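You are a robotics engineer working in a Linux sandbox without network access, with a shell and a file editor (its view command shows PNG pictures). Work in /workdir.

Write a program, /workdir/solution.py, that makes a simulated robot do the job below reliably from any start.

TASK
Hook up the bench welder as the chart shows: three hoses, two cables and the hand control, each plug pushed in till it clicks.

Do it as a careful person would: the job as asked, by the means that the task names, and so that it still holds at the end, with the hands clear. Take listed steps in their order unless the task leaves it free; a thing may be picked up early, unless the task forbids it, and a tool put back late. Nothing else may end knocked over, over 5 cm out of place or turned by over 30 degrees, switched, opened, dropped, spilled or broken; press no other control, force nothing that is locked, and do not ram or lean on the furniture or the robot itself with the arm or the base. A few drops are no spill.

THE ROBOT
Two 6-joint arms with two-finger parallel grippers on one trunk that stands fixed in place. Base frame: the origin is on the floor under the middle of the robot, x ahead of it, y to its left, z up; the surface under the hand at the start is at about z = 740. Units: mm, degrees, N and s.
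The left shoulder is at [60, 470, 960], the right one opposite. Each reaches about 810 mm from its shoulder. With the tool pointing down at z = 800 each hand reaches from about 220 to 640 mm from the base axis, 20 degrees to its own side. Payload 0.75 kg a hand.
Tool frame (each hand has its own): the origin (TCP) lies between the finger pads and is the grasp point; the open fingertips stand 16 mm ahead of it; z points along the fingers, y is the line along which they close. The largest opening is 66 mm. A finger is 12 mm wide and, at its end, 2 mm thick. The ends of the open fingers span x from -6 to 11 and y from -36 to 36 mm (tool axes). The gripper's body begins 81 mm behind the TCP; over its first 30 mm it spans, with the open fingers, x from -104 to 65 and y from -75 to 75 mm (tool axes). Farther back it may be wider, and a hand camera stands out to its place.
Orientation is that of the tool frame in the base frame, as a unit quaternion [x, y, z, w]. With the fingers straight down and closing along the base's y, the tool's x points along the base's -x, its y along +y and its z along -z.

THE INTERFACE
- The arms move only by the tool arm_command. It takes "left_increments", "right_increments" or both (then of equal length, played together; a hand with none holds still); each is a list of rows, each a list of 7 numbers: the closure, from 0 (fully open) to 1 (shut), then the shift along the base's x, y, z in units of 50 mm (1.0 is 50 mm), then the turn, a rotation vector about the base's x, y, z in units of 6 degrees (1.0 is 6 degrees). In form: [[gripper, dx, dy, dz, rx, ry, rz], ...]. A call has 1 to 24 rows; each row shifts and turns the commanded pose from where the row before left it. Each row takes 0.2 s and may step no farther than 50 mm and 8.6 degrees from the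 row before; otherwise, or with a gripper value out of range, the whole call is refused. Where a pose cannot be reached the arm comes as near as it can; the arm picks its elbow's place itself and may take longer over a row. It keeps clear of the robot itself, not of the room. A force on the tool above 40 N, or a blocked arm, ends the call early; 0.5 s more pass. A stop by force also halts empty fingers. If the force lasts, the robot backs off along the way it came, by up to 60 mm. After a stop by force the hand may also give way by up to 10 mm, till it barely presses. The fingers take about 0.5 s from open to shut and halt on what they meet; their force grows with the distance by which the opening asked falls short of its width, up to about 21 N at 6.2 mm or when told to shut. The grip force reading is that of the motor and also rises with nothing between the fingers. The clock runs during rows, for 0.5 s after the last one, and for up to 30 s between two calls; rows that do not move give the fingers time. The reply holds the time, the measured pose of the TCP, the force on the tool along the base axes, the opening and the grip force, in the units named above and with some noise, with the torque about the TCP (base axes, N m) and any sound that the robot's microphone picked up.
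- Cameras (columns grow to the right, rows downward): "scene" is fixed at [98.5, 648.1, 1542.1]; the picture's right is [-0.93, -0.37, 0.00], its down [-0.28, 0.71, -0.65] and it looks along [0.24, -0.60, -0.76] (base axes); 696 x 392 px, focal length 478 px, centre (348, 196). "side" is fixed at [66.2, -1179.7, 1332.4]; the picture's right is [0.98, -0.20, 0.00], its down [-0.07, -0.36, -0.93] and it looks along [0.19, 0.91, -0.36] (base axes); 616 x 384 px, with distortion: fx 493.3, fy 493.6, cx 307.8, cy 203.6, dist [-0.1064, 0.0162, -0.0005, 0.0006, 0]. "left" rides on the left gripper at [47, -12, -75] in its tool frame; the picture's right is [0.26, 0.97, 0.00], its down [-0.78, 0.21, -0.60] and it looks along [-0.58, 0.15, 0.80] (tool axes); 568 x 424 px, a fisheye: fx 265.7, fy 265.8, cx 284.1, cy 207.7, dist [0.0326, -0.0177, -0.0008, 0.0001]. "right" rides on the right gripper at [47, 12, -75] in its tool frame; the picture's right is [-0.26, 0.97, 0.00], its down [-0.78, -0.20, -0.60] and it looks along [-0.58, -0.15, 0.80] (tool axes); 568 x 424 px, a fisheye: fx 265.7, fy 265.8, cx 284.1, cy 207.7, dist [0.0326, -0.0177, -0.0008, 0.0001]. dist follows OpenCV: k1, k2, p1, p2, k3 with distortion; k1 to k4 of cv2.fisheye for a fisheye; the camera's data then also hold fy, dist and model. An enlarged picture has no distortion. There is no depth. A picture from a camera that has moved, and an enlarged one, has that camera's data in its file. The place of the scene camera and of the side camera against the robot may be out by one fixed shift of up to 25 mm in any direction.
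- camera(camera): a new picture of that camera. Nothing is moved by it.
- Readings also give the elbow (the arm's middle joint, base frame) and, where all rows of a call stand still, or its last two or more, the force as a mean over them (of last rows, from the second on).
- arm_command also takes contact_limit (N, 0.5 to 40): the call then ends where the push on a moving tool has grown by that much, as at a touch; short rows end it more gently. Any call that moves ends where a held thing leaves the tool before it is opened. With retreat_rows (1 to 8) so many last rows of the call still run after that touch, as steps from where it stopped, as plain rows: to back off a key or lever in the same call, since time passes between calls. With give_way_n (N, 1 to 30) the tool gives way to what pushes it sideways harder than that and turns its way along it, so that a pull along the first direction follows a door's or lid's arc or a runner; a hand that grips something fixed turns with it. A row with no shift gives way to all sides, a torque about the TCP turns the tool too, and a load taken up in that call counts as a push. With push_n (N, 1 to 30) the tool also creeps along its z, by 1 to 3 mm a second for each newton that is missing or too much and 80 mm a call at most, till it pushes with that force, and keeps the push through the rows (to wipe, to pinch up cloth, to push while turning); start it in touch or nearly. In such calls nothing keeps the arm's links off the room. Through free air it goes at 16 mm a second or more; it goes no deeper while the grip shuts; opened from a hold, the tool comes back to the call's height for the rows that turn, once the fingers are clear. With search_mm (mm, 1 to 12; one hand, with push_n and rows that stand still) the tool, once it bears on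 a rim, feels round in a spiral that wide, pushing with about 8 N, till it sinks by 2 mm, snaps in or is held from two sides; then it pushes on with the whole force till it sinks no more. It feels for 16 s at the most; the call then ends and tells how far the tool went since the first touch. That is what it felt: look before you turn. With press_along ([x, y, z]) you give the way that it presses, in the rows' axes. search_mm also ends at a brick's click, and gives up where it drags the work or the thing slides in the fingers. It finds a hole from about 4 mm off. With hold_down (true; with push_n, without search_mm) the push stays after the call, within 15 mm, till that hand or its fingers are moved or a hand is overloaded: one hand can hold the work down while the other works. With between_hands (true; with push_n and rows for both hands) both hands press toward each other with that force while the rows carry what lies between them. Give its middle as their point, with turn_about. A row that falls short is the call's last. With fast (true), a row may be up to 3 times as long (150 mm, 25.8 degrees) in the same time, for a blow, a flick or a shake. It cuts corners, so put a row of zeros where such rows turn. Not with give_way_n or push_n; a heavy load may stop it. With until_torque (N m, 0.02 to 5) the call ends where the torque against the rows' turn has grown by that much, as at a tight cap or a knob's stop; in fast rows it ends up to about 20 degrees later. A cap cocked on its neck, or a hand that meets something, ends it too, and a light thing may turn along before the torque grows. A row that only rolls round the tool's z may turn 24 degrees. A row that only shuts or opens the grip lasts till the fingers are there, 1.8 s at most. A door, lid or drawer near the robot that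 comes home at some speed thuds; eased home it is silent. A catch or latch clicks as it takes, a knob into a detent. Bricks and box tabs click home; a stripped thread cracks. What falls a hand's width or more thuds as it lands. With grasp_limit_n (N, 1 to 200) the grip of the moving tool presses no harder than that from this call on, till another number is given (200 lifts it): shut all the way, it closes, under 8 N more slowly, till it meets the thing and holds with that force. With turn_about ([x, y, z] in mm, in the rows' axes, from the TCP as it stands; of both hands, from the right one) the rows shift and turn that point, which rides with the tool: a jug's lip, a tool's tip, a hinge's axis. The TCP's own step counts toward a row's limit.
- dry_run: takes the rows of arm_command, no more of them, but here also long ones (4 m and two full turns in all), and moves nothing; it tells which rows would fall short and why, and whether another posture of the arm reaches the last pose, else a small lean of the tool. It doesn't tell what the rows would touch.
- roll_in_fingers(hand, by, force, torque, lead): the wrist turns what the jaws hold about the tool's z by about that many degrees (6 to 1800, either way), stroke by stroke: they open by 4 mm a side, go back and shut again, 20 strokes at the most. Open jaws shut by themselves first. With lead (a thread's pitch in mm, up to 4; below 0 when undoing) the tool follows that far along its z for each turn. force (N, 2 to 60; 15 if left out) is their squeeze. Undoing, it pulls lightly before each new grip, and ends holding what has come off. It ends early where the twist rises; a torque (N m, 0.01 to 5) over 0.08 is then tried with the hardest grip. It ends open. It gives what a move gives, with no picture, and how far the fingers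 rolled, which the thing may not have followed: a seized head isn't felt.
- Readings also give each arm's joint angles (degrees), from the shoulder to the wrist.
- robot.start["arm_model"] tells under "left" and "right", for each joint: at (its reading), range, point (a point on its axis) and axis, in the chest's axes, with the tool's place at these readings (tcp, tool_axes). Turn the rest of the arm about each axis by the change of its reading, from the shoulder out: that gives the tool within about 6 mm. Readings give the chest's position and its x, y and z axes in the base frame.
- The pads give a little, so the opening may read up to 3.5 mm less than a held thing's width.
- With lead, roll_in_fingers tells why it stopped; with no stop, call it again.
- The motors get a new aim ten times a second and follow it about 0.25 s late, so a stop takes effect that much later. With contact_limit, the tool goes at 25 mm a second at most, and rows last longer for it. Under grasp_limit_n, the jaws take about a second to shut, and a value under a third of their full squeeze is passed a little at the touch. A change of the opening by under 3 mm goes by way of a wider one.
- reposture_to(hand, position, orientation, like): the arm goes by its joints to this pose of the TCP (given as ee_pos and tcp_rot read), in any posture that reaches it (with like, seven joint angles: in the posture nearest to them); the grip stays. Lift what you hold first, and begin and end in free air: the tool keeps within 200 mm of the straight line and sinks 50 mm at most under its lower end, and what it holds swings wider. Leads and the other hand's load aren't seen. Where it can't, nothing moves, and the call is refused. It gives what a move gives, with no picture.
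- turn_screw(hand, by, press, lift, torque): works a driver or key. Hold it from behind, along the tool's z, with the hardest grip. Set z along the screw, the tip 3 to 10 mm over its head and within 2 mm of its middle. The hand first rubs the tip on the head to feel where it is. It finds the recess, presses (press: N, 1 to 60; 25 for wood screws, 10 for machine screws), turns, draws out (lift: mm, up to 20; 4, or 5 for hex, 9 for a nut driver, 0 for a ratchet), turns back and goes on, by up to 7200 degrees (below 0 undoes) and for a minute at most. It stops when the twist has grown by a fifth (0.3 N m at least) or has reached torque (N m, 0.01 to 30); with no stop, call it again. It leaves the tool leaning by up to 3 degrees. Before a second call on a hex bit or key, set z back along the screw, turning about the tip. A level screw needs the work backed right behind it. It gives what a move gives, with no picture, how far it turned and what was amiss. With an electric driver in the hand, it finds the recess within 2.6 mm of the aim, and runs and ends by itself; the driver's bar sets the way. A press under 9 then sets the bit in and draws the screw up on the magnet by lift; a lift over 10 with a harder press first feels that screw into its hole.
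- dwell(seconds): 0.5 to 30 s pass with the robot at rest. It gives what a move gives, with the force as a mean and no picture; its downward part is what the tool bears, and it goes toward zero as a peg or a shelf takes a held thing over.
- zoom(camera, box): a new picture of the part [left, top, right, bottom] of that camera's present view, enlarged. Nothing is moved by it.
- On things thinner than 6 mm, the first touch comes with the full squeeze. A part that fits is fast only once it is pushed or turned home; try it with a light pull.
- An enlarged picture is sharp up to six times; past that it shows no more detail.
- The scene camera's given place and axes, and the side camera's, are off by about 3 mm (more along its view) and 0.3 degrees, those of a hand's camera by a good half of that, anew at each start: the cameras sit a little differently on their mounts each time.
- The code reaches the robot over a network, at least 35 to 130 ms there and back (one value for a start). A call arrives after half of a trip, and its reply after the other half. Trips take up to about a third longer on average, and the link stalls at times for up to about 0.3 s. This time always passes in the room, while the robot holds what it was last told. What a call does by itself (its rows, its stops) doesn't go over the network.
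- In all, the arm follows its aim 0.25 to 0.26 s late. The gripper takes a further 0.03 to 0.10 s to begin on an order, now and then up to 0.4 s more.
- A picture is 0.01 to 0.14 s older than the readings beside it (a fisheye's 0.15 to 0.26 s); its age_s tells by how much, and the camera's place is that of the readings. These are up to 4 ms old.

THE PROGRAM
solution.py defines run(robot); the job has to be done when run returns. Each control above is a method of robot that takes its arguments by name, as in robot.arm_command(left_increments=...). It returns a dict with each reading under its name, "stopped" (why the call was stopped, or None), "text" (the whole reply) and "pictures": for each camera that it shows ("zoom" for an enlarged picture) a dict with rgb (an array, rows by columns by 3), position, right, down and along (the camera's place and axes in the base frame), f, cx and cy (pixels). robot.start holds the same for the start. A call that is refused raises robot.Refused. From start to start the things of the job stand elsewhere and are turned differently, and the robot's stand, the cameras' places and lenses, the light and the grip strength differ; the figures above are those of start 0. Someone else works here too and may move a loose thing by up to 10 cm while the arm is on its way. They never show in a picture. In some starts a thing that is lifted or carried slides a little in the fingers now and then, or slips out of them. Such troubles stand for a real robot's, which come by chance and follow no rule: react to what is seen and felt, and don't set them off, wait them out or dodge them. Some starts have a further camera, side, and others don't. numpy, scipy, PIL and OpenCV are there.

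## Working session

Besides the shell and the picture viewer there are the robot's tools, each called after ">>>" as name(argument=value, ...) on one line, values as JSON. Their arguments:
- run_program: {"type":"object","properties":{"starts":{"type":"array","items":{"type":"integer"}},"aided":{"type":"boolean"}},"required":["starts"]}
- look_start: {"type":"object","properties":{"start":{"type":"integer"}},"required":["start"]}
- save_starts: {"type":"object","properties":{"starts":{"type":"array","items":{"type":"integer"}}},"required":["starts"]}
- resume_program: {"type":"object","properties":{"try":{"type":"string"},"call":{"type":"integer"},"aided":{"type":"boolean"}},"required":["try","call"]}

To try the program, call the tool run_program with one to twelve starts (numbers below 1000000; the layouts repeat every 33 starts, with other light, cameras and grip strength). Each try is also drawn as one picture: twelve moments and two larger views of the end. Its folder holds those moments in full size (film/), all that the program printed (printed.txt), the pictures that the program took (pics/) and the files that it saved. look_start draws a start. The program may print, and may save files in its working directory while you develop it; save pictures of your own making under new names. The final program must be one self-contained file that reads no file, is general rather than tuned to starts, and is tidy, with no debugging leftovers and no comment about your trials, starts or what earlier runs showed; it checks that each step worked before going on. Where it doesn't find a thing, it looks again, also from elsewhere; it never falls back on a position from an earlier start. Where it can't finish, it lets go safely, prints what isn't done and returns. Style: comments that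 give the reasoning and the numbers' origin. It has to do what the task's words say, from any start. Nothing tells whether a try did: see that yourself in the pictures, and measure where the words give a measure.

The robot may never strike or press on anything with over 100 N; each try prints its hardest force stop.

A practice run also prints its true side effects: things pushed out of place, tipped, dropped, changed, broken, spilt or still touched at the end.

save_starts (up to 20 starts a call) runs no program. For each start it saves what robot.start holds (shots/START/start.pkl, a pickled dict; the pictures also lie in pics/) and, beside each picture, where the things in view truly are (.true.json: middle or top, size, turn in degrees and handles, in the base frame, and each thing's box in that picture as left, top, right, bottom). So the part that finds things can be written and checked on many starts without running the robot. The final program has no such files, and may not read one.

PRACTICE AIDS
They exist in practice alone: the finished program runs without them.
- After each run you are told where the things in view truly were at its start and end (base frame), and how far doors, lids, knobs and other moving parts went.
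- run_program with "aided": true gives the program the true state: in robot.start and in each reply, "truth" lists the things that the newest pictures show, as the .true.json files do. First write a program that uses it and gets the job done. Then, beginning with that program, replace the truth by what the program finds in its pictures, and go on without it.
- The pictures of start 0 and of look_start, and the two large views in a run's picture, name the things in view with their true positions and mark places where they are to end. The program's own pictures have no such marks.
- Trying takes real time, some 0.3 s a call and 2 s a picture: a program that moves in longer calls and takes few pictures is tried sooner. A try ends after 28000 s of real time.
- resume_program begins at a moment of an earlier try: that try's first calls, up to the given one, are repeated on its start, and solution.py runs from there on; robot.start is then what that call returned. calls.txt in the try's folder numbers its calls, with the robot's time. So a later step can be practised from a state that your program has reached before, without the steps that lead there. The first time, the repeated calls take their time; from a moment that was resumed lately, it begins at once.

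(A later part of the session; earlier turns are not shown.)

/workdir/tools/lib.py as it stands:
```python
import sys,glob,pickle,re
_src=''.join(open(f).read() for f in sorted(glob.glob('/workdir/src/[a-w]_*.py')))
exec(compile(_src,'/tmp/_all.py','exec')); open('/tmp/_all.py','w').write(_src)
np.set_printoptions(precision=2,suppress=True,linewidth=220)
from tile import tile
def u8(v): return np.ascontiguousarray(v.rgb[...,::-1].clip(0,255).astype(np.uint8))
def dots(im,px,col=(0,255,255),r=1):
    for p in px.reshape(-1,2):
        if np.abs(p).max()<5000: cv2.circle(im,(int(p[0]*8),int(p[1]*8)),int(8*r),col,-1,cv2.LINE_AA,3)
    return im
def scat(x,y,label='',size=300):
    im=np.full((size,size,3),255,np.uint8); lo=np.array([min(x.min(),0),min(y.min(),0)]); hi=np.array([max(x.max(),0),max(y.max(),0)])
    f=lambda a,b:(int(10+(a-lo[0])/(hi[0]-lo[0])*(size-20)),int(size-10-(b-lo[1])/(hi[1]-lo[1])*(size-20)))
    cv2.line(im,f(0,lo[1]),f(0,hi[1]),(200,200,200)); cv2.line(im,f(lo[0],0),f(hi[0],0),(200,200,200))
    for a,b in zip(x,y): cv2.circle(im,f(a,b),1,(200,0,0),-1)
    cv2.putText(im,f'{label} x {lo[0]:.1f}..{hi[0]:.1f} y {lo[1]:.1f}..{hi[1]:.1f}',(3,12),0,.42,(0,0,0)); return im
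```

```bash
cd /workdir && cat src/f_plug.py src/g_find.py; ls runs 2>/dev/null | tail -8; cat runs/020_start0/trace.txt | head -150
```

```text
# ---------------------------------------------------------------------------
# A plug is a solid of revolution.  Its pose is the middle of its body's front
# face and the axis towards the pin's tip.
# ---------------------------------------------------------------------------
class Shape:
    def __init__(self, pin, pin_radius, body, radius, sleeve_radii, lead_radius, sleeve=9.0, bevel=1.5, nose=1.2):
        self.pin, self.pin_radius, self.body, self.radius = pin, pin_radius, body, radius
        end = -body - sleeve
        self.length = pin - end
        self.profile = np.array([
            (pin, pin_radius - nose), (pin - nose, pin_radius), (0, pin_radius), (0, radius),
            (bevel - body, radius), (-body, radius - bevel), (-body, sleeve_radii[0]),
            (end, sleeve_radii[1]), (end, lead_radius), (end - 60, lead_radius + 2)])

    def outline(self, eye):
        """Points of the edges that show from eye (in the plug's axes, x to the tip), their tangents,
        and the number of the profile's corner that each belongs to (plus a half along the flanks)."""
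        points, tangents, parts = [], [], []
        for k, (s, r) in enumerate(self.profile[:-2]):
            a = np.linspace(0, 2 * np.pi, int(6 * r) + 8, endpoint=False)
            points.append(np.c_[np.full_like(a, s), r * np.cos(a), r * np.sin(a)])
            tangents.append(np.c_[0 * a, -np.sin(a), np.cos(a)])
            parts.append(np.full_like(a, k))
        for k in (1, 3, 6):
            (s0, r0), (s1, r1) = self.profile[k:k + 2]
            slope = (r1 - r0) / (s1 - s0)
            grazing = (r0 + slope * (eye[0] - s0)) / np.hypot(eye[1], eye[2])
            t = np.linspace(0.1, 0.9, int((s0 - s1) / 1.5))[:, None]
            for side in (-1, 1) if abs(grazing) < 1 else ():
                a = np.arctan2(eye[2], eye[1]) + side * np.arccos(grazing)
                p0, p1 = (np.array([s, r * np.cos(a), r * np.sin(a)]) for s, r in self.profile[k:k + 2])
                points.append(p0 + t * (p1 - p0))
                tangents.append(np.tile(unit(p1 - p0), (len(t), 1)))
                parts.append(np.full(len(t), k + 0.5))
        points, tangents, parts = map(np.concatenate, (points, tangents, parts))
        ray = points[:, None] + np.linspace(0.6, 70, 90)[:, None] * unit(eye - points)[:, None]
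        solid = np.interp(-ray[..., 0], -self.profile[:, 0] + 1e-6 * np.arange(10), self.profile[:, 1], 0, 0)
        seen = (np.hypot(ray[..., 1], ray[..., 2]) > solid - 0.03).all(1)
        return points[seen], tangents[seen], parts[seen]


def plug_axes(axis):
    side = unit(np.cross(UP, axis))
    return np.c_[axis, side, np.cross(axis, side)]


def moved(front, axis, change, pivot):
    """The pose after a change (along, sideways, up in mm; yaw, pitch in degrees) about a point of the axis."""
    axes = plug_axes(axis)
    change = np.asarray(change, float)
    new_axis = unit(axis + np.tan(np.radians(change[..., 3:5])) @ axes[:, 1:].T)
    return front + pivot * axis + change[..., :3] @ axes.T - pivot * new_axis, new_axis


def drawn(view, points, front, axis):
    """The pixels of points given in the plug's axes, for one pose or an array of them."""
    side = unit(np.cross(UP, axis))
    axes = np.stack([axis, side, np.cross(axis, side)], -2)
    return view.project(front[..., None, :] + points @ axes)


def normals_of(view, points, tangents, front, axis):
    pixels = drawn(view, points, front, axis)
    along = unit(drawn(view, points + 0.1 * tangents, front, axis) - pixels)
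    return pixels, along[:, ::-1] * [1, -1]



def fit_plug(view, shape, front, axis, spread):
    """The pose near the given one whose outline the picture's edges bear out best.

    spread is the doubt about each of the five changes of `moved`.
    Returns the pose and the share of the outline that has an edge."""
    pivot = -shape.body / 2
    scale = view.f / np.linalg.norm(front + pivot * axis - view.place)       # pixels per mm
    spread = np.asarray(spread, float)
    change = np.zeros(5)

    def outline():
        pose = moved(front, axis, change, pivot)
        points, tangents, _ = shape.outline((view.place - pose[0]) @ plug_axes(pose[1]))
        pixels, normals = normals_of(view, points, tangents, *pose)
        keep = view.shows(pixels)
        keep |= keep.sum() < 10
        return points[keep], pixels[keep], normals[keep]

    # First a scatter of trial poses that narrows round the best, on edges that get sharper with it.
    for share in (1.0, 0.5, 0.3, 0.15):
        points, _, normals = outline()
        trials = change + share * spread * SCATTER
        blur = float(np.clip(round(0.3 * share * scale * spread[:3].max()), 1, 6))
        contrast = view.contrast(drawn(view, points, *moved(front, axis, trials, pivot)), normals, blur)
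        change = trials[np.argmax(np.minimum(contrast, 0.3).mean(1) - 0.001 * ((trials / spread) ** 2).sum(1))]
    # Then least squares on the nearest edges.  A dozen facets stand in for each circle: 0.1 mm of scatter.
    noise = 0.4 + 0.1 * scale
    for reach in noise * np.array([5, 4, 3, 2.5, 2.5]):
        points, pixels, normals = outline()
        gaps, strength = seek_edges(view, pixels, normals, reach, 1.0)
        steps = drawn(view, points, *moved(front, axis, change + 0.01 * np.eye(5), pivot))
        slopes = ((steps - pixels) * normals).sum(-1).T / 0.01
        step = np.zeros(5)
        for _ in range(4):
            # Neighbouring points err alike, so each counts for a quarter.
            weight = 0.25 * np.minimum(strength / 0.12, 1) ** 2 / (noise ** 2 + (gaps - slopes @ step) ** 2)
            step = np.linalg.solve(slopes.T * weight @ slopes + np.diag(spread ** -2.0),
                                   slopes.T * weight @ gaps - change / spread ** 2)
        change = change + step
    support = np.mean((strength > 0.05) & (np.abs(gaps - slopes @ step) < 1.3 * noise))
    return (*moved(front, axis, change, pivot), support)


# ---------------------------------------------------------------------------
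# Finding plugs on the table.  A tint is (red over green, blue over green,
# brightness), in logarithms and against the table's, which takes out the light.
# ---------------------------------------------------------------------------
TINTS = {'red': (0.9, 0.15, -0.1), 'blue': (-0.46, 0.74, 0.0), 'green': (-0.68, -0.26, -0.1),
         'yellow': (0.1, -0.86, 0.15), 'black': (-0.07, 0.2, -0.55), 'grey': (-0.11, 0.23, 0.25),
         'brass': (0.11, -0.44, -0.1)}
# The plugs' sizes as close pictures give them; the body's radius is the mean one of its twelve facets.
WATER_PLUG = Shape(pin=16, pin_radius=3.5, body=32, radius=7.87, sleeve_radii=(4.8, 4.1), lead_radius=3.0)
CABLE_PLUG = Shape(pin=18, pin_radius=4.5, body=42, radius=10.82, sleeve_radii=(6.6, 4.3), lead_radius=3.5)
SHAPES = {'red': WATER_PLUG, 'blue': WATER_PLUG, 'black': CABLE_PLUG, 'yellow': CABLE_PLUG,
          'green': Shape(pin=16, pin_radius=2.75, body=30, radius=7.37, sleeve_radii=(4.5, 4.0), lead_radius=3.0),
          'grey': Shape(pin=12, pin_radius=5.5, body=30, radius=8.85, sleeve_radii=(5.4, 3.6), lead_radius=2.5)}


def tints_of(view):
    red, green, blue = np.moveaxis(np.log(view.smooth + 14.0), -1, 0)
    tints = np.dstack([red - green, blue - green, (red + green + blue) / 3])
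    tints[..., :2] -= np.median(tints[:len(tints) // 2, :, :2], (0, 1))     # the upper half is mostly table
    bare = np.float32(np.linalg.norm(tints[..., :2], axis=-1) < 0.08) + 1e-4
    # The hand shades the table unevenly, so brightness is taken against the bare table close by.
    tints[..., 2] -= cv2.GaussianBlur(bare * tints[..., 2], (0, 0), 25) / cv2.GaussianBlur(bare, (0, 0), 25)
    return tints


def likeness(tints, colour):
    tint = np.array(TINTS[colour])
    width = 0.02 + 0.36 * np.linalg.norm(tint[:2])
    widths = (width, width, 0.35 if colour in ('black', 'grey') else 0.7)
    return np.float32(np.exp(-0.5 * (((tints - tint) / widths) ** 2).sum(-1)))


def find_plugs(view, colour, allowed):
    """The poses (front, axis) and scores of the plugs of a colour that lie where allowed(points) holds."""
    shape, tints = SHAPES[colour], tints_of(view)
    body, pin, sleeve = (likeness(tints, c) * (view.covered == 0)
                         for c in (colour, 'grey' if colour == 'grey' else 'brass', 'black'))
    grid = np.mgrid[-350:350:2.5, -350:350:2.5].reshape(2, -1).T + view.place[:2]
    middles = np.c_[grid, np.full(len(grid), TABLE + shape.radius)]
    pixels = view.project(middles)
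    middles = middles[view.shows(pixels, 8) & (sample(body, pixels) > 0.4) & allowed(middles)][:, None]
    if not len(middles):
        return []
    half, yaws, scores = shape.body / 2, np.arange(-180, 180, 7.5), []
    for yaw in yaws:
        axis, ray = heading(yaw), unit(middles - view.place)
        across = unit(np.cross(axis, ray))
        # The body's ends hide so much of the pin or the sleeve beyond them.
        lean = ray @ axis / np.linalg.norm(np.cross(axis, ray), axis=-1)

        def mean(image, alongs, sides, shift=0.0):
            s, t = (a.reshape(-1, 1) for a in np.meshgrid(alongs, sides))
            return sample(image, view.project(middles + (s + np.reshape(shift, (-1, 1, 1))) * axis + t * across)).mean(1)

        hidden = np.clip(shape.radius * lean, 0, shape.pin - 1)
        scores.append(mean(body, np.linspace(-0.6, 0.9, 5) * half, np.array([-0.65, 0.65]) * shape.radius)
                      - mean(body, np.linspace(-0.8, 0.8, 4) * half, np.array([-1.4, 1.4]) * shape.radius)
                      + 0.4 * mean(pin, half + shape.pin * np.array([0.4, 0.6]), [0], 0.5 * hidden)
                      - 0.4 * mean(body, [half + 3], np.array([-0.9, 0.9]) * shape.radius, 0.5 * hidden)
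                      + 0.3 * mean(sleeve, [-half - 3, -half - 6], [-2, 2]))
    scores, found = np.array(scores), []
    while scores.max() > 0.75:
        k, i = np.unravel_index(scores.argmax(), scores.shape)
        found.append((middles[i, 0] + half * heading(yaws[k]), heading(yaws[k]), scores[k, i]))
        scores[:, np.linalg.norm(middles - middles[i], axis=-1)[:, 0] < shape.body] = 0
    return found
018_start3
019_start13
019_start19
019_start24
019_start29
019_start31
019_start8
020_start0
c29 p11 bench ([467.13 376.94  -2.22] [470.95 122.32  -0.54] [ 450.1  -167.42   -7.98] [ 466.82 -392.3    -0.45]) (([ 0.97 -0.05 -0.41 -1.29 -0.3   5.07] [ 0.76 -0.77  2.61 -0.02 -0.04 -0.01]) ([-0.83 -0.27 -0.05  1.4   1.39 -4.96] [ 0.75  0.46 -1.35 -0.02 -0.01 -0.02]))
c29 p11 ===== blue SUPPLY [465.93 345.97 795.  ]
c32 p12 seek blue (([414.14 330.49 747.87] 7.50 1.35) ([438.06 202.02 747.87] 22.50 1.14))
c32 p12 plan 0.00 left 0
c34 p13 lying 1.33 [410.7  331.58 747.79] 11.04 -0.14 0.80 [-3.44  1.09 -0.08]
c37 p13 above [ 1.03 -1.53  7.48] [-3.2  2.3  5.1]
c38 p13 touch [ 1.22 -1.49 -0.43] [-6.1  4.  10.3]
c39 p13 eased [ 0.24 -0.73 -0.33] [ 3.9 -3.6 -7.2]
c40 p13 shut [-1.06 -1.08 -0.44] [ 3.23 -3.3  -2.42] 14.90 [ 22.31   0.   -11.6 ]
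c43 p14 low 0 [ 21.36   0.7  -11.11] [1.   0.01 0.  ] 0.78 [-0.76  0.01  0.23] 0.37 [ 28.54  17.91 142.83  46.8  -24.7  -26.8 ]
c46 p15 aligned [ 21.3    0.73 -11.03] [1.   0.01 0.01] 0.83 [-0.77 -0.07  0.4 ] 0.23 [-10.24  -1.01   2.09]
c47 p15 near [-7.57 -0.17 -0.8 ] [-4.77  1.62  4.  ]
c48 p15 near [-2.34 -1.58 -0.76] [-7.26  1.52  2.4 ]
c49 p15 enter [ 2.58 -0.08 -1.08] [-13.05   3.6    6.2 ]
c50 p15 push -6 [-12.83  -0.1   -4.35] [-18.69   4.58   6.7 ] () None
c51 p15 push -3 [-9.1  -0.13 -3.73] [-13.73   3.07   4.3 ] () None
c52 p15 push 0 [-5.5 -0.  -3.7] [-13.85   3.57   4.6 ] () None
c53 p15 push 3 [-4.53 -0.17 -4.75] [-21.59   4.37  10.4 ] () None
c54 p15 push 6 [-3.78  0.08 -6.22] [-24.05   6.07  12.1 ] () None
c55 p15 push 9 [-2.64  0.19 -7.35] [-25.82   5.3   11.5 ] () None
c56 p15 push 12 [-0.26 -0.22 -8.04] [-26.74   5.67  11.8 ] () None
c57 p15 relaxed [ 0.4   0.44 -6.82] [-0.7  -0.13  9.4 ] ()
c60 p16 seated [-6.76  0.43 -0.37] 0.73 ()
c60 p16 RESULT blue SUPPLY False
c61 p16 ===== blue COLD [471.8  212.31 795.  ]
c63 p17 seek blue (([436.63 200.56 747.87] -15.00 1.46))
c63 p17 plan 0.00 left 0
c66 p18 lying 1.53 [431.34 201.68 748.28] -13.21 -0.43 0.81 [-5.29  1.12  0.41]
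c69 p18 above [-0.28 -1.13  5.04] [-3.   4.7  6.4]
c70 p18 touch [-0.54 -1.85 -0.91] [-5.1  4.   8.6]
c71 p18 eased [-0.49 -0.82 -1.11] [ 0.2 -1.5 -5.8]
c72 p18 shut [ 0.44  0.19 -0.71] [ 0.73 -2.13 -0.93] 14.60 [ 20.62  -0.   -11.57]
c75 p19 low 0 [ 20.99   0.74 -11.78] [ 1.    0.02 -0.  ] 0.76 [-1.43 -0.13  0.9 ] 0.38 [ 48.86  27.57 121.77  93.2  -30.6  -56.4 ]
c78 p20 aligned [ 21.1    0.8  -11.76] [1.   0.02 0.  ] 0.77 [-1.44 -0.31  1.01] 0.23 [-11.14   1.63   0.85]
c79 p20 near [-7.37  0.22  0.  ] [-4.33  3.66  3.2 ]
c80 p20 near [-2.36  0.12 -0.38] [-5.24  4.55  3.4 ]
c81 p20 enter [ 4.73 -0.1  -0.34] [-6.75  5.24  2.8 ]
c82 p20 push -6 [-5.95  0.04 -0.24] [-6.03  3.64  5.2 ] () None
c83 p20 push -3 [-4.64 -0.13 -0.4 ] [-9.67  7.01  5.6 ] () None
c84 p20 push 0 [-3.49 -0.18 -1.79] [-13.07   6.98   8.9 ] () None
c85 p20 push 3 [-3.21 -0.34 -3.09] [-19.71  11.12  11.3 ] () None
c86 p20 push 6 [-2.85 -0.52 -3.72] [-22.71  11.79  10.7 ] () None
c87 p20 push 9 [-1.8  -0.68 -4.51] [-27.74  15.04  14.2 ] () None
c88 p20 push 12 [-0.35 -0.65 -5.97] [-27.64  14.94  13.7 ] () None
c89 p20 relaxed [-0.34  0.26 -4.84] [-2.02  1.88  6.6 ] ()
c92 p21 seated [-4.12  0.35 -0.61] 0.72 ()
c92 p21 RESULT blue COLD False
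c93 p21 ===== red RETURN [468.33 407.92 795.  ]
c95 p22 seek red (([373.88 388.24 747.87] 15.00 1.41))
c95 p22 plan 0.00 left 0
c98 p23 lying 1.49 [371.56 386.3  747.48] 13.36 -0.29 0.84 [-2.32 -1.93 -0.39]
c101 p23 above [-0.02 -0.64  4.78] [-2.2  1.1  5.9]
c102 p23 touch [ 0.45 -0.21 -0.43] [-10.1   3.8  18.4]
c103 p23 eased [ 0.15 -0.19  0.38] [ 2.4 -3.2 -9.5]
c104 p23 shut [-0.04 -0.52  1.21] [ 2.   -2.44 -3.3 ] 14.60 [ 21.22   0.   -13.36]
c107 p24 low 0 [ 20.94   0.72 -12.01] [ 1.    0.01 -0.  ] 0.73 [-0.81  0.22  0.08] 0.32 [ 15.01  16.39 146.85  23.9  -24.9  -15.1 ]
c110 p25 aligned [ 20.96   0.73 -12.04] [ 1.    0.01 -0.  ] 0.76 [-0.84  0.3   0.26] 0.23 [-11.79  -1.09   0.98]
c111 p25 near [-6.4  -0.41  1.3 ] [-5.02  0.51  2.4 ]
c112 p25 near [-3.66  1.87  0.46] [-5.95  1.07  2.8 ]
c113 p25 enter [3.87 0.12 0.08] [-6.96  1.43  1.8 ]
c114 p25 push -6 [-8.05  0.14 -0.2 ] [-9.34  0.84  5.6 ] () None
c115 p25 push -3 [-5.27  0.09 -0.21] [-12.81  -0.1    4.6 ] () None
c116 p25 push 0 [-4.11  0.14 -0.96] [-16.59   1.96   8.1 ] () None
c117 p25 push 3 [-3.1   0.02 -2.18] [-19.39   1.85   8.1 ] () None
c118 p25 push 6 [-2.47 -0.14 -4.14] [-23.33   0.4   14.7 ] () None
c119 p25 push 9 [-2.17 -0.05 -4.46] [-28.18   1.61  13.4 ] () None
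c120 p25 push 12 [ 0.12 -0.03 -5.98] [-28.1    2.01  13.2 ] () None
c121 p25 relaxed [ 0.06  0.18 -4.56] [ 2.31 -0.11  5.8 ] ()
c124 p26 seated [-4.29 -0.55 -0.49] 0.77 ()
c124 p26 RESULT red RETURN False
c125 p26 ===== red HOT [471.23 152.32 795.  ]
c127 p27 seek red (([435.65 133.45 747.87] -7.50 1.48))
c127 p27 plan 0.00 left 0
c130 p28 lying 1.58 [430.89 133.83 747.87] -5.85 -0.26 0.70 [-4.76  0.38  0.  ]
c133 p28 above [-0.9  -0.5   6.65] [-4.6  4.   5.5]
c134 p28 touch [-0.62 -0.62 -0.48] [-4.4  6.8  7.4]
c135 p28 eased [ 0.03  0.71 -0.39] [ 1.  -2.1 -6.8]
c136 p28 shut [1.03 0.81 0.02] [ 1.58 -3.39 -1.55] 14.70 [ 20.06  -0.   -12.24]
c139 p29 low 0 [ 20.22   0.81 -11.6 ] [ 1.    0.01 -0.  ] 0.80 [-1.14 -0.3   0.56] 0.35 [ 54.2   32.5  110.88 105.5  -34.3  -66.  ]
c142 p30 aligned [ 19.98   0.67 -11.52] [ 1.  0. -0.] 0.78 [-1.18 -0.57  0.69] 0.25 [-11.67   0.63  -2.3 ]
c143 p30 near [-8.38 -0.64  0.12] [-2.44  4.18 -1.8 ]
c144 p30 near [-2.01 -0.13  1.09] [-5.04  3.85  3.4 ]
c145 p30 enter [ 2.8  -0.16 -0.59] [-7.57  7.43  5.2 ]
c146 p30 push -6 [-12.84  -0.71  -2.03] [-16.03  13.55   9.3 ] () None
c147 p30 push -3 [-12.49  -0.77  -3.74] [-19.53  13.62   6.9 ] () None
c148 p30 push 0 [-7.07 -0.44 -3.44] [-11.27   7.39   3.3 ] () None
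c149 p30 push 3 [-5.02 -0.4  -3.3 ] [-16.51  11.25   7.6 ] () None
c150 p30 push 6 [-4.83 -0.45 -3.42] [-20.34  15.21   8.6 ] () None
c151 p30 push 9 [-3.92 -0.83 -4.86] [-24.46  16.77  11.5 ] () None
c152 p30 push 12 [-1.35 -0.74 -6.07] [-23.94  14.58  11.4 ] () None
c153 p30 relaxed [-1.21  0.18 -5.09] [-0.09 -1.4   3.7 ] ()
c156 p31 seated [-5.8   0.12 -0.62] 0.68 ()
c156 p31 RESULT red HOT False
c157 p31 ===== green GAS [470.1   32.32 795.  ]
c159 p32 seek green (([404.35 -74.   747.37] 0.00 1.51) ([406.85  38.5  747.37] 0.00 1.19))
c159 p32 plan 0.00 left 0
c162 p33 lying 1.24 [404.91  39.01 746.86] -1.51 -0.06 0.76 [-1.93  0.5  -0.51]
c165 p33 above [-0.31  0.03  5.44] [-0.2  1.5  4. ]
c166 p33 touch [-0.35 -1.91 -0.08] [-6.8 11.1  8.7]
c167 p33 eased [-0.84 -1.39  0.11] [  5.4 -10.1  -6.5]
c168 p33 shut [-1.65 -1.69 -0.11] [  4.14 -10.67  -1.16] 13.40 [ 22.14   0.   -12.45]
c171 p34 low 0 [ 21.18   0.76 -11.47] [1.   0.01 0.02] 0.77 [-0.5  -0.62  0.69] 0.23 [ 62.5   45.98  81.13 126.6  -46.   -85.3 ]
c174 p35 aligned [ 20.99   0.79 -11.42] [1.   0.01 0.01] 0.78 [-0.51 -0.41  1.03] 0.21 [-11.96   0.2    0.12]
c175 p35 near [-8.59 -1.63  0.67] [-5.99  9.74  1.9 ]
c176 p35 near [-2.78 -0.21 -0.54] [-6.08  8.74  3.8 ]
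c177 p35 enter [ 1.93 -0.58 -1.71] [-8.51 11.22  4.7 ]
c181 p36 aligned [ 20.87   0.76 -11.36] [1.   0.01 0.01] 0.75 [-0.53 -0.59  0.92] 0.21 [-12.75   0.74   0.68]
c182 p36 near [-9.52 -0.47 -0.67] [-4.38  8.96  1.7 ]
c183 p36 near [-2.74 -1.28 -0.53] [-4.79 10.06  3.4 ]
c184 p36 enter [ 1.92 -0.32 -1.06] [-7.29  9.03  3.6 ]
c188 p37 aligned [ 20.89   0.79 -11.42] [1.   0.01 0.01] 0.78 [-0.57 -0.61  1.03] 0.21 [-11.52   0.78  -0.54]
c189 p37 near [-6.89 -0.64  0.5 ] [-4.98  8.15  3.4 ]
c190 p37 near [-2.29 -0.17  0.04] [-3.55  4.87  3.2 ]
c191 p37 enter [ 2.07 -0.18 -1.56] [-7.27  7.73  4.2 ]
c195 p38 aligned [ 20.86   0.81 -11.38] [1.   0.01 0.02] 0.75 [-0.61 -0.61  0.75] 0.21 [-10.57   0.93  -0.35]
c196 p38 near [-7.41  0.41 -1.33] [-5.78  8.25  2.1 ]
c197 p38 near [-3.9  -0.85  0.28] [-5.5  10.65  2.7 ]
c198 p38 enter [ 2.28 -0.43 -0.8 ] [-7.07  7.83  5.8 ]
c200 p38 relaxed [-25.01   2.69  -3.31] [  5.6  -10.65  -7.7 ] ()
c203 p39 seated [ 5.25 -3.26  0.99] 0.17 ()
c203 p39 RESULT green GAS False
c204 p39 ===== green GAS [462.18 -81.26 795.  ]
c207 p40 seek green (([428.65 -87.85 747.37] -15.00 1.17) ([444.03  36.58 747.37] -7.50 1.13))
c207 p40 plan 0.00 right 0
c209 p41 lying 1.22 [426.42 -87.37 746.91] -12.28 0.49 0.63 [-2.23  0.48 -0.46]
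c212 p41 above [0.83 2.91 7.44] [-4.8 -8.2  4.8]
c213 p41 touch [ 0.59  3.38 -0.39] [-1.1  2.6  7.2]
c214 p41 eased [-0.32  1.47 -0.67] [ 3.5  6.5 -3.5]
c215 p41 shut [-0.73  1.06 -0.6 ] [ 4.16  8.36 -0.41] 13.60 [ 21.43  -0.   -11.88]
c218 p42 low 0 [ 20.7    0.59 -11.74] [ 1.    0.01 -0.  ] 0.73 [ 0.08  0.38 -0.06] 0.47 [ 63.28  44.1   87.16 123.7  -50.6  -67.3 ]
c221 p43 aligned [ 20.67   0.57 -11.4 ] [1.   0.01 0.01] 0.78 [ 0.04  0.49 -0.  ] 0.28 [-11.54  -0.7   -0.91]
c222 p43 near [-6.84 -1.08 -1.68] [-3.63 -9.39  3.3 ]
c223 p43 near [-3.72  0.48  0.64] [-3.45 -6.34 -0.8 ]
c224 p43 enter [ 2.09  0.42 -0.52] [-4.08 -6.23  3.5 ]
c228 p44 aligned [ 20.66   0.55 -11.4 ] [1.   0.01 0.01] 0.76 [-0.02  0.46  0.02] 0.32 [-11.52  -1.34  -1.07]
c229 p44 near [-6.15 -1.1  -1.38] [-3.19 -7.52  2.6 ]
c230 p44 near [-3.26 -0.4  -1.23] [-3.84 -8.62  4.2 ]
c231 p44 enter [ 1.43  0.53 -1.45] [ -6.49 -11.31   4.8 ]
c235 p45 aligned [ 20.58   0.56 -11.32] [1.   0.01 0.01] 0.78 [-0.08  0.4  -0.06] 0.22 [-11.54  -0.08   0.25]
c236 p45 near [-7.85 -0.5  -1.18] [-3.98 -9.04  2.6 ]
c237 p45 near [-3.09 -0.69 -0.92] [-4.31 -9.59  3.2 ]
c238 p45 enter [2.63 0.53 0.34] [-5.04 -5.86  4.6 ]
c239 p45 push -6 [-13.13   0.89  -0.62] [-11.7  -15.98   6.2 ] () None
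c240 p45 push -3 [-13.02   1.46  -2.08] [-11.99 -15.31   7.1 ] () None
c241 p45 push 0 [-9.97  0.16 -5.96] [-10.79 -13.83   3.1 ] () None
c242 p45 push 3 [-9.83  0.23 -5.82] [-11.06 -15.48  -1.6 ] () None
c243 p45 push 6 [-9.31  0.91 -6.33] [-14.26 -16.44   5.5 ] () None
c244 p45 push 9 [-8.69  1.55 -7.98] [-18.03 -21.21   5.  ] () None
c245 p45 push 12 [-8.01  1.54 -9.15] [-19.08 -21.66   7.  ] () None
c246 p45 relaxed [-7.84  0.94 -9.28] [ 3.05  7.8  -1.1 ] ()
```

```bash
cd /workdir && sed -n '150,400p' runs/020_start0/trace.txt | cut -c1-150; cat tools/stiff.py; sed -n '1,12p' runs/020_start0/calls.txt | cut -c1-250
```

```text
c246 p45 relaxed [-7.84  0.94 -9.28] [ 3.05  7.8  -1.1 ] ()
c249 p46 seated [-5.73  0.16 -2.31] 0.25 ()
c249 p46 RESULT green GAS False
c250 p46 ===== black POWER [470.67  92.32 795.  ]
c253 p47 seek black (([354.84  83.8  750.82] 7.50 1.47))
c253 p47 plan 0.00 left 0
c256 p48 lying 1.14 [353.4   83.5  750.41] 8.97 0.12 0.79 [-1.44 -0.3  -0.41]
c259 p48 above [0.8  0.46 7.17] [-3.2  6.8  4.6]
c260 p48 touch [ 0.98  0.08 -0.48] [-4.6  9.9  9.3]
c261 p48 eased [ 0.12  1.13 -0.19] [ 0.3 -1.9 -6. ]
c262 p48 shut [0.22 0.83 0.22] [ 1.36 -4.26 -1.75] 21.30 [23.18 -0.   -9.28]
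c265 p49 low 0 [22.37  0.61 -8.47] [1.   0.01 0.  ] 0.71 [-0.65 -0.3   0.74] 0.75 [ 59.18  39.    96.87 117.9  -39.8  -76.4 ]
c268 p50 aligned [22.25  0.58 -8.28] [1.   0.01 0.01] 0.68 [-0.58 -0.35  0.9 ] 0.38 [-12.24   1.26  -1.33]
c269 p50 near [-8.99 -0.29 -1.69] [-5.17  7.25  2.9 ]
c270 p50 near [-3.96  0.57 -0.98] [-4.27  7.36  2.2 ]
c271 p50 enter [ 2.56 -0.16 -0.32] [-5.36  6.25  2.9 ]
c272 p50 push -6 [-10.6   -0.53  -1.47] [-9.91 11.41  5.  ] () None
c273 p50 push -3 [-7.38 -0.43 -1.68] [-9.28  8.21  5.3 ] () None
c274 p50 push 0 [-5.99 -0.59 -2.03] [-13.72  12.77   6.6 ] () None
c275 p50 push 3 [-5.52 -0.86 -2.87] [-18.16  16.73  10.2 ] () None
c276 p50 push 6 [-5.15 -1.08 -3.46] [-22.68  19.39  11.6 ] () None
c277 p50 push 9 [-5.06 -1.37 -3.73] [-24.7   21.67  12.6 ] () None
c278 p50 push 12 [-3.36 -1.54 -4.43] [-25.59  19.86  13.3 ] () None
c279 p50 relaxed [-3.81 -0.7  -2.8 ] [  6.9  -10.14  -5.9 ] ()
c282 p51 seated [-6.22  0.29 -1.41] 0.67 ()
c282 p51 RESULT black POWER False
c283 p51 ===== black MINUS [ 454.13 -138.7   795.  ]
c286 p52 seek black (([ 393.03 -158.53  750.82] -15.00 1.46))
c286 p52 plan 0.00 right 0
c289 p53 lying 1.27 [ 391.19 -158.91  749.94] -12.41 -0.32 0.65 [-1.84 -0.39 -0.88]
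c292 p53 above [-0.16 -0.02  6.58] [-3.4 -5.5  5.1]
c293 p53 touch [ 0.43 -0.01 -0.45] [-4.9 -8.4  6.6]
c294 p53 eased [-0.08 -0.71  2.14] [ 3.5  6.  -7.9]
c295 p53 shut [-0.19 -0.91  2.24] [ 4.03  6.71 -2.35] 20.70 [ 23.47   0.   -11.59]
c298 p54 low 0 [ 23.29   0.34 -10.99] [ 1. -0. -0.] 0.73 [ 0.27  0.19 -0.05] 0.63 [ 61.6   35.73 103.78 114.4  -45.6  -56.4 ]
c301 p55 aligned [ 23.3    0.29 -10.96] [ 1.   -0.01 -0.  ] 0.72 [0.12 0.16 0.14] 0.42 [-11.87   1.65   0.38]
c302 p55 near [-5.3  -1.36  1.44] [-3.3  -6.72  2.6 ]
c303 p55 near [-2.31 -0.93  0.24] [-4.09 -6.83  3.7 ]
c304 p55 enter [ 4.25 -0.33 -0.18] [-3.82 -6.59  2.7 ]
c305 p55 push -6 [-9.41 -0.26 -1.07] [-6.98 -9.26  4.9 ] () None
c306 p55 push -3 [-5.87 -0.1  -1.3 ] [ -8.68 -10.81   5.9 ] () None
c307 p55 push 0 [-5.26  0.03 -2.69] [-12.27 -11.92   9.1 ] () None
c308 p55 push 3 [-5.08  0.21 -2.88] [-14.78 -15.6    8.  ] () None
c309 p55 push 6 [-4.92  0.47 -3.24] [-17.31 -19.19   9.6 ] () None
c310 p55 push 9 [-4.59  0.76 -3.85] [-20.79 -23.11  12.2 ] () None
c311 p55 push 12 [-3.79  0.78 -4.48] [-23.81 -26.06  14.  ] () None
c312 p55 relaxed [-4.01  0.32 -3.83] [0.01 4.95 2.  ] ()
c315 p56 seated [-6.7   0.04 -1.22] 0.62 ()
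c315 p56 RESULT black MINUS False
c316 p56 ===== grey REMOTE [ 446.08 -196.14  795.  ]
c318 p57 seek grey (([ 381.4  -196.85  748.85] 7.50 1.43))
c318 p57 plan 0.00 right 0
c321 p58 lying 1.35 [ 379.12 -196.75  748.98] 6.65 0.18 0.74 [-2.28  0.1   0.13]
c324 p58 above [ 0.81 -0.47  7.63] [-3.1 -3.6  4.5]
c325 p58 touch [1.01 1.5  0.47] [-1.  -2.7  4.7]
c326 p58 eased [-0.56 -1.41  2.06] [ 3.7  4.5 -8.1]
c327 p58 shut [-0.96 -1.39  2.17] [ 3.13  5.01 -4.02] 16.70 [ 21.6    0.   -13.28]
c330 p59 low 0 [ 21.55   0.34 -12.55] [ 1.   -0.    0.01] 0.67 [0.22 0.02 0.23] 0.33 [ 56.85  29.69 115.87 106.   -40.6  -50.4 ]
c333 p60 aligned [ 21.77   0.26 -12.48] [ 1.   -0.    0.01] 0.65 [0.16 0.17 0.27] 0.28 [-11.39   0.28   1.33]
c334 p60 near [-7.72 -0.66 -0.16] [-4.47 -6.99  3.  ]
c335 p60 near [-3.25 -0.57 -0.02] [-5.15 -6.48  3.7 ]
c336 p60 enter [2.89 0.01 0.44] [-6.75 -8.01  5.  ]
c337 p60 push -6 [-7.58  0.05  0.16] [-8.87 -8.01  5.5 ] () None
c338 p60 push -3 [-5.82 -0.21  0.26] [-8.16 -8.82  6.8 ] () None
c339 p60 push 0 [-4.75  0.08 -0.24] [-11.19 -12.37   8.4 ] () None
c340 p60 push 3 [-4.07  0.2  -1.89] [-14.29 -13.31   8.2 ] () None
c341 p60 push 6 [-3.41  0.47 -2.75] [-16.69 -14.96   8.8 ] () None
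c342 p60 push 9 [-2.63  0.48 -3.92] [-19.84 -14.09  10.2 ] () None
c343 p60 push 12 [-1.9   0.66 -5.15] [-22.75 -19.95  11.6 ] () None
c344 p60 relaxed [-2.52  0.17 -4.55] [0.81 1.43 1.7 ] ()
c347 p61 seated [-5.32  0.08 -0.59] 0.47 ()
c347 p61 RESULT grey REMOTE False
c348 p61 ===== yellow PLUS [ 438.03 -253.58  795.  ]
c350 p62 seek yellow (([ 377.72 -275.52  750.82] 15.00 1.55) ([ 412.72 -410.52  750.82] 15.00 1.46))
c350 p62 plan 0.00 right 0
c353 p63 lying 1.25 [ 374.86 -275.54  750.41] 14.52 -0.09 0.79 [-2.86 -0.02 -0.41]
c356 p63 above [2.85 0.   6.8 ] [-3.3 -2.8  4.8]
c357 p63 touch [ 1.69 -0.07 -0.47] [-1.8 -3.6  6.8]
c358 p63 eased [ 0.48 -0.24  2.22] [ 2.8  2.6 -9.7]
c359 p63 shut [-0.59  0.04  2.13] [ 2.94  3.24 -3.5 ] 21.00 [ 24.    -0.   -11.45]
c362 p64 low 0 [ 23.04   0.49 -10.41] [1. 0. 0.] 0.69 [ 0.2  -0.15  0.2 ] 0.61 [ 54.22  23.99 128.95  94.4  -38.2  -38.3 ]
c365 p65 aligned [ 22.92   0.52 -10.27] [1. 0. 0.] 0.73 [0.04 0.22 0.42] 0.38 [-9.96 -0.01 -1.18]
c366 p65 near [-7.   -1.08 -1.05] [-0.92 -0.63 -6.4 ]
c367 p65 near [-2.73 -2.19 -0.91] [-4.41 -3.14  1.9 ]
c368 p65 enter [ 1.94  0.31 -1.04] [-6.13 -6.72  4.4 ]
c372 p66 aligned [ 22.99   0.51 -10.29] [1. 0. 0.] 0.73 [-0.06  0.    0.66] 0.34 [-10.    -1.52   0.25]
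c373 p66 near [-6.41 -0.42 -1.44] [-2.17 -3.23 -0.3 ]
c374 p66 near [-2.85 -0.43  0.03] [-2.  -2.3 -3.4]
c375 p66 enter [ 3.23 -0.17  0.05] [-4.62 -4.48  3.2 ]
c376 p66 push -6 [-10.35   0.15  -0.37] [-9.32 -6.96  4.6 ] () None
c377 p66 push -3 [-5.71  0.47 -0.16] [-9.78 -8.03  5.6 ] () None
c378 p66 push 0 [-4.71  0.4  -1.35] [-12.31  -9.4    7.7 ] () None
c379 p66 push 3 [-4.22  0.53 -1.88] [-14.37 -10.6    7.8 ] () None
c380 p66 push 6 [-3.98  0.89 -2.38] [-17.78 -12.19   8.7 ] () None
c381 p66 push 9 [-3.6   0.89 -3.  ] [-21.01 -13.65  11.  ] () None
c382 p66 push 12 [-1.07  0.71 -4.88] [-23.67 -15.54  12.  ] () None
c383 p66 relaxed [-1.01  0.23 -4.28] [-0.84 -0.52  5.9 ] ()
c386 p67 seated [-4.83  0.5  -0.88] 0.67 ()
c386 p67 RESULT yellow PLUS False
c387 p67 ===== yellow WORK [ 466.82 -392.3   795.  ]
c389 p68 seek yellow (([ 393.26 -385.59  750.82] -15.00 1.43))
c389 p68 plan 0.00 right 0
c392 p69 lying 1.25 [ 388.78 -386.13  751.08] -13.48 -0.07 0.72 [-4.49 -0.54  0.26]
c395 p69 above [1.62 1.15 8.17] [-3.4 -2.2  5.5]
c396 p69 touch [1.46 0.94 0.82] [-1.8 -1.1  4.7]
c397 p69 eased [0.96 1.76 4.7 ] [ 3.   2.2 -8.9]
c398 p69 shut [0.53 0.82 4.8 ] [ 2.78  1.31 -1.39] 20.50 [ 23.15  -0.   -14.03]
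c401 p70 low 0 [ 23.3    0.25 -14.06] [ 1. -0.  0.] 0.69 [-0.82  0.21  1.02] 0.68 [ 22.91  15.76 146.48  33.4  -27.4  -10.  ]
c404 p71 aligned [ 23.23   0.37 -13.86] [1. 0. 0.] 0.71 [-0.9   0.11  1.22] 0.40 [-10.96   0.38  -0.4 ]
c405 p71 near [-5.85  1.1  -0.67] [-7.2  -0.36  1.7 ]
c406 p71 near [-2.35  0.66 -0.05] [-6.99 -1.25  1.8 ]
c407 p71 enter [ 3.64  0.13 -0.17] [-6.49 -1.65  1.6 ]
c408 p71 push -6 [-10.31   0.08  -3.  ] [-10.69  -1.08   2.1 ] () None
c409 p71 push -3 [-6.62  0.3  -3.02] [-11.88  -2.79   2.4 ] () None
c410 p71 push 0 [-4.61  0.01 -2.9 ] [-17.17  -3.53   5.7 ] () None
c411 p71 push 3 [-3.74 -0.09 -3.87] [-21.76  -5.07  10.4 ] () None
c412 p71 push 6 [-3.17  0.22 -5.36] [-26.57  -3.81  16.5 ] () None
c413 p71 push 9 [-0.61  0.16 -6.96] [-26.37  -3.81  14.9 ] () None
c414 p71 push 12 [ 1.39 -0.05 -7.86] [-27.47  -4.11  11.7 ] () None
c415 p71 relaxed [ 1.54  0.   -6.86] [-2.39 -0.82  8.4 ] ()
c418 p72 seated [-5.4   0.54 -0.94] 0.69 ()
c418 p72 RESULT yellow WORK False
from lib import *
P,C=pickle.load(open(sys.argv[1],'rb'))
def jac(h,q):
    p,r=forward(h,q); J=[]
    for d in np.eye(6)*.01:
        p2,r2=forward(h,q+d); J.append(np.r_[(p2-p)/1000,np.radians(turn_between(r,r2))]/np.radians(.01))
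    return np.array(J).T
cmd={};rows={'left':[],'right':[]}
for n,(name,k,r) in enumerate(C):
    if name=='reposture_to': cmd[k['hand']]=[np.array(k['position']),Rotation.from_quat(k['orientation']).as_matrix()]
    if name=='arm_command':
        for h in HANDS:
            if h+'_increments' in k and h in cmd:
                for row in k[h+'_increments']: cmd[h]=[cmd[h][0]+50*np.array(row[1:4]),turn(6*np.array(row[4:]))@cmd[h][1]]
                q=bring_point(h,np.delete(r[h+'_joint angles'],2),TCP,np.array(r[h+'_ee_pos'])); aim=inverse(h,*cmd[h])
                w=np.r_[r.get(h+'_mean force',r[h+'_contact_force']),r[h+'_moment']]
                rows[h].append(np.r_[aim-q,-jac(h,q).T@w,q])
ims=[]
for i,h in enumerate(HANDS):
    R=np.array(rows[h])
    for j in range(6):
        ims.append(scat(R[:,6+j],R[:,j],f'{h}{j}',260)); c=np.polyfit(R[:,6+j],R[:,j],1)
        print(h,j,c.round(3), np.std(R[:,j]-np.polyval(c,R[:,6+j])).round(2))
tile(ims,6,'/workdir/v/a.png')
1 2.5 s arm_command
2 5.6 s reposture_to
3 7.6 s arm_command
4 10.7 s reposture_to
5 13.5 s arm_command
6 13.6 s zoom
7 16.1 s arm_command
8 16.2 s zoom
9 19.9 s arm_command
10 20.0 s zoom
11 22.8 s arm_command
12 22.9 s zoom
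```

```bash
cd /workdir && cat > /tmp/exp1.py <<'EOF'
import numpy as np
np.set_printoptions(precision=1, suppress=True, linewidth=200)
def run(robot):
    s = robot.start
    hand = 'left' if s['left_opening'] < 23 else 'right'
    p0 = np.array(s[hand+'_ee_pos']); y = p0[1]
    yaw = -2.2 if y > 300 else -0.5 if y > 0 else -8 if y > -300 else -0.5
    yaw += 1.0 if hand == 'left' else 0.8
    inward = np.array([np.cos(np.radians(yaw)), np.sin(np.radians(yaw)), 0])
    def show(tag, r):
        print(tag, r['t'], np.array(r[hand+'_ee_pos'])-p0, r[hand+'_contact_force'], r[hand+'_moment'], r[hand+'_opening'], r.get('heard'), r['stopped'])
    show('start', s)
    r = robot.arm_command(**{hand+'_increments': [[1,0,0,0,0,0,0]]*4}, push_n=20, press_along=inward.tolist(), search_mm=4)
    show('search', r); print(r['text'][:60].replace('\n',' '), '...', [l for l in r['text'].split('\n') if ':' not in l[:25]])
EOF
cp /tmp/exp1.py solution.py
```

```text
(no output)
```

>>> resume_program(try="020_start0", call=48)

```text
start 0: the program ran to its end; ended at 83 s after 1 calls; force stops 0; side effects: tig cooler supply plug is still touched; picture: runs/021_start0/film.png
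truly, at the start (base frame, mm): blue hose middle [330.0, 251.0, 744.0]; blue plug middle [395.0, 331.0, 748.0], turned -78.0 degrees; blue plug middle [422.0, 204.0, 748.0], turned -78.0 degrees; red hose middle [271.0, 234.0, 744.0]; red plug middle [356.0, 385.0, 748.0], turned -76.0 degrees; red plug middle [416.0, 140.0, 748.0], turned -76.0 degrees; green hose middle [314.0, -14.0, 744.0]; green plug middle [392.0, 41.0, 747.0], turned -91.0 degrees; green plug middle [391.0, -72.0, 747.0], turned -91.0 degrees; black cable middle [239.0, -51.0, 744.0]; black plug middle [336.0, 83.0, 751.0], turned -80.0 degrees; black plug middle [374.0, -145.0, 751.0], turned -80.0 degrees; yellow cable middle [299.0, -366.0, 745.0]; yellow plug middle [360.0, -278.0, 751.0], turned -75.0 degrees; yellow plug middle [396.0, -411.0, 751.0], turned -75.0 degrees; grey lead middle [252.0, -236.0, 745.0]
truly, at the end (base frame, mm): blue hose middle [354.0, 290.0, 761.0]; blue plug middle [444.0, 349.0, 792.0], turned -94.0 degrees; blue plug middle [417.0, 207.0, 748.0], turned -103.0 degrees; red hose middle [271.0, 234.0, 744.0]; red plug middle [356.0, 385.0, 748.0], turned -76.0 degrees; red plug middle [416.0, 140.0, 748.0], turned -76.0 degrees; green hose middle [314.0, -14.0, 744.0]; green plug middle [392.0, 41.0, 747.0], turned -91.0 degrees; green plug middle [391.0, -72.0, 747.0], turned -91.0 degrees; black cable middle [239.0, -51.0, 744.0]; black plug middle [336.0, 83.0, 751.0], turned -80.0 degrees; black plug middle [374.0, -145.0, 751.0], turned -80.0 degrees; yellow cable middle [299.0, -366.0, 745.0]; yellow plug middle [360.0, -278.0, 751.0], turned -75.0 degrees; yellow plug middle [396.0, -411.0, 751.0], turned -75.0 degrees; grey lead middle [252.0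, -236.0, 745.0]
start 76.9 [0. 0. 0.] [-6.9, 2.2, 3.1] [0.09, -0.26, 0.02] 14.6 None None
search 83.4 [18.9  0.4 -4.6] [-2.9, -0.2, 2.9] [0.13, -0.17, 0.09] 14.5 None stopped in row 4 (left hand): it sank and bears again, or is held from two sides; the commanded pose is now the measured one
t: 83.4 left_ee_pos: [442.0, 354.8, 798.4] left_tcp_rot: [0. ... ["left joints allow a turn about the tool's z of: [130.0, -220.0]", 'the left tool went since the first touch: [13.9, 0.3, -3.4]', 'stopped in row 4 (left hand): it sank and bears again, or is held from two sides; the commanded pose is now the measured one']
```

```bash
cd /workdir/tools && python3 stiff.py ../runs/020_start0/log.pkl
```

```text
left 0 [ 0.07 -0.19] 0.4
left 1 [ 0.46 -0.42] 0.45
left 2 [ 0.2  -0.52] 0.26
left 3 [ 0.4  -0.02] 0.58
left 4 [ 0.13 -0.11] 0.27
left 5 [ 0.55 -0.19] 0.56
right 0 [ 0.1  -0.17] 0.56
right 1 [ 0.38 -0.25] 0.55
right 2 [ 0.21 -0.33] 0.23
right 3 [ 0.35 -0.35] 0.53
right 4 [ 0.15 -0.09] 0.39
right 5 [1.99 0.36] 0.66
```

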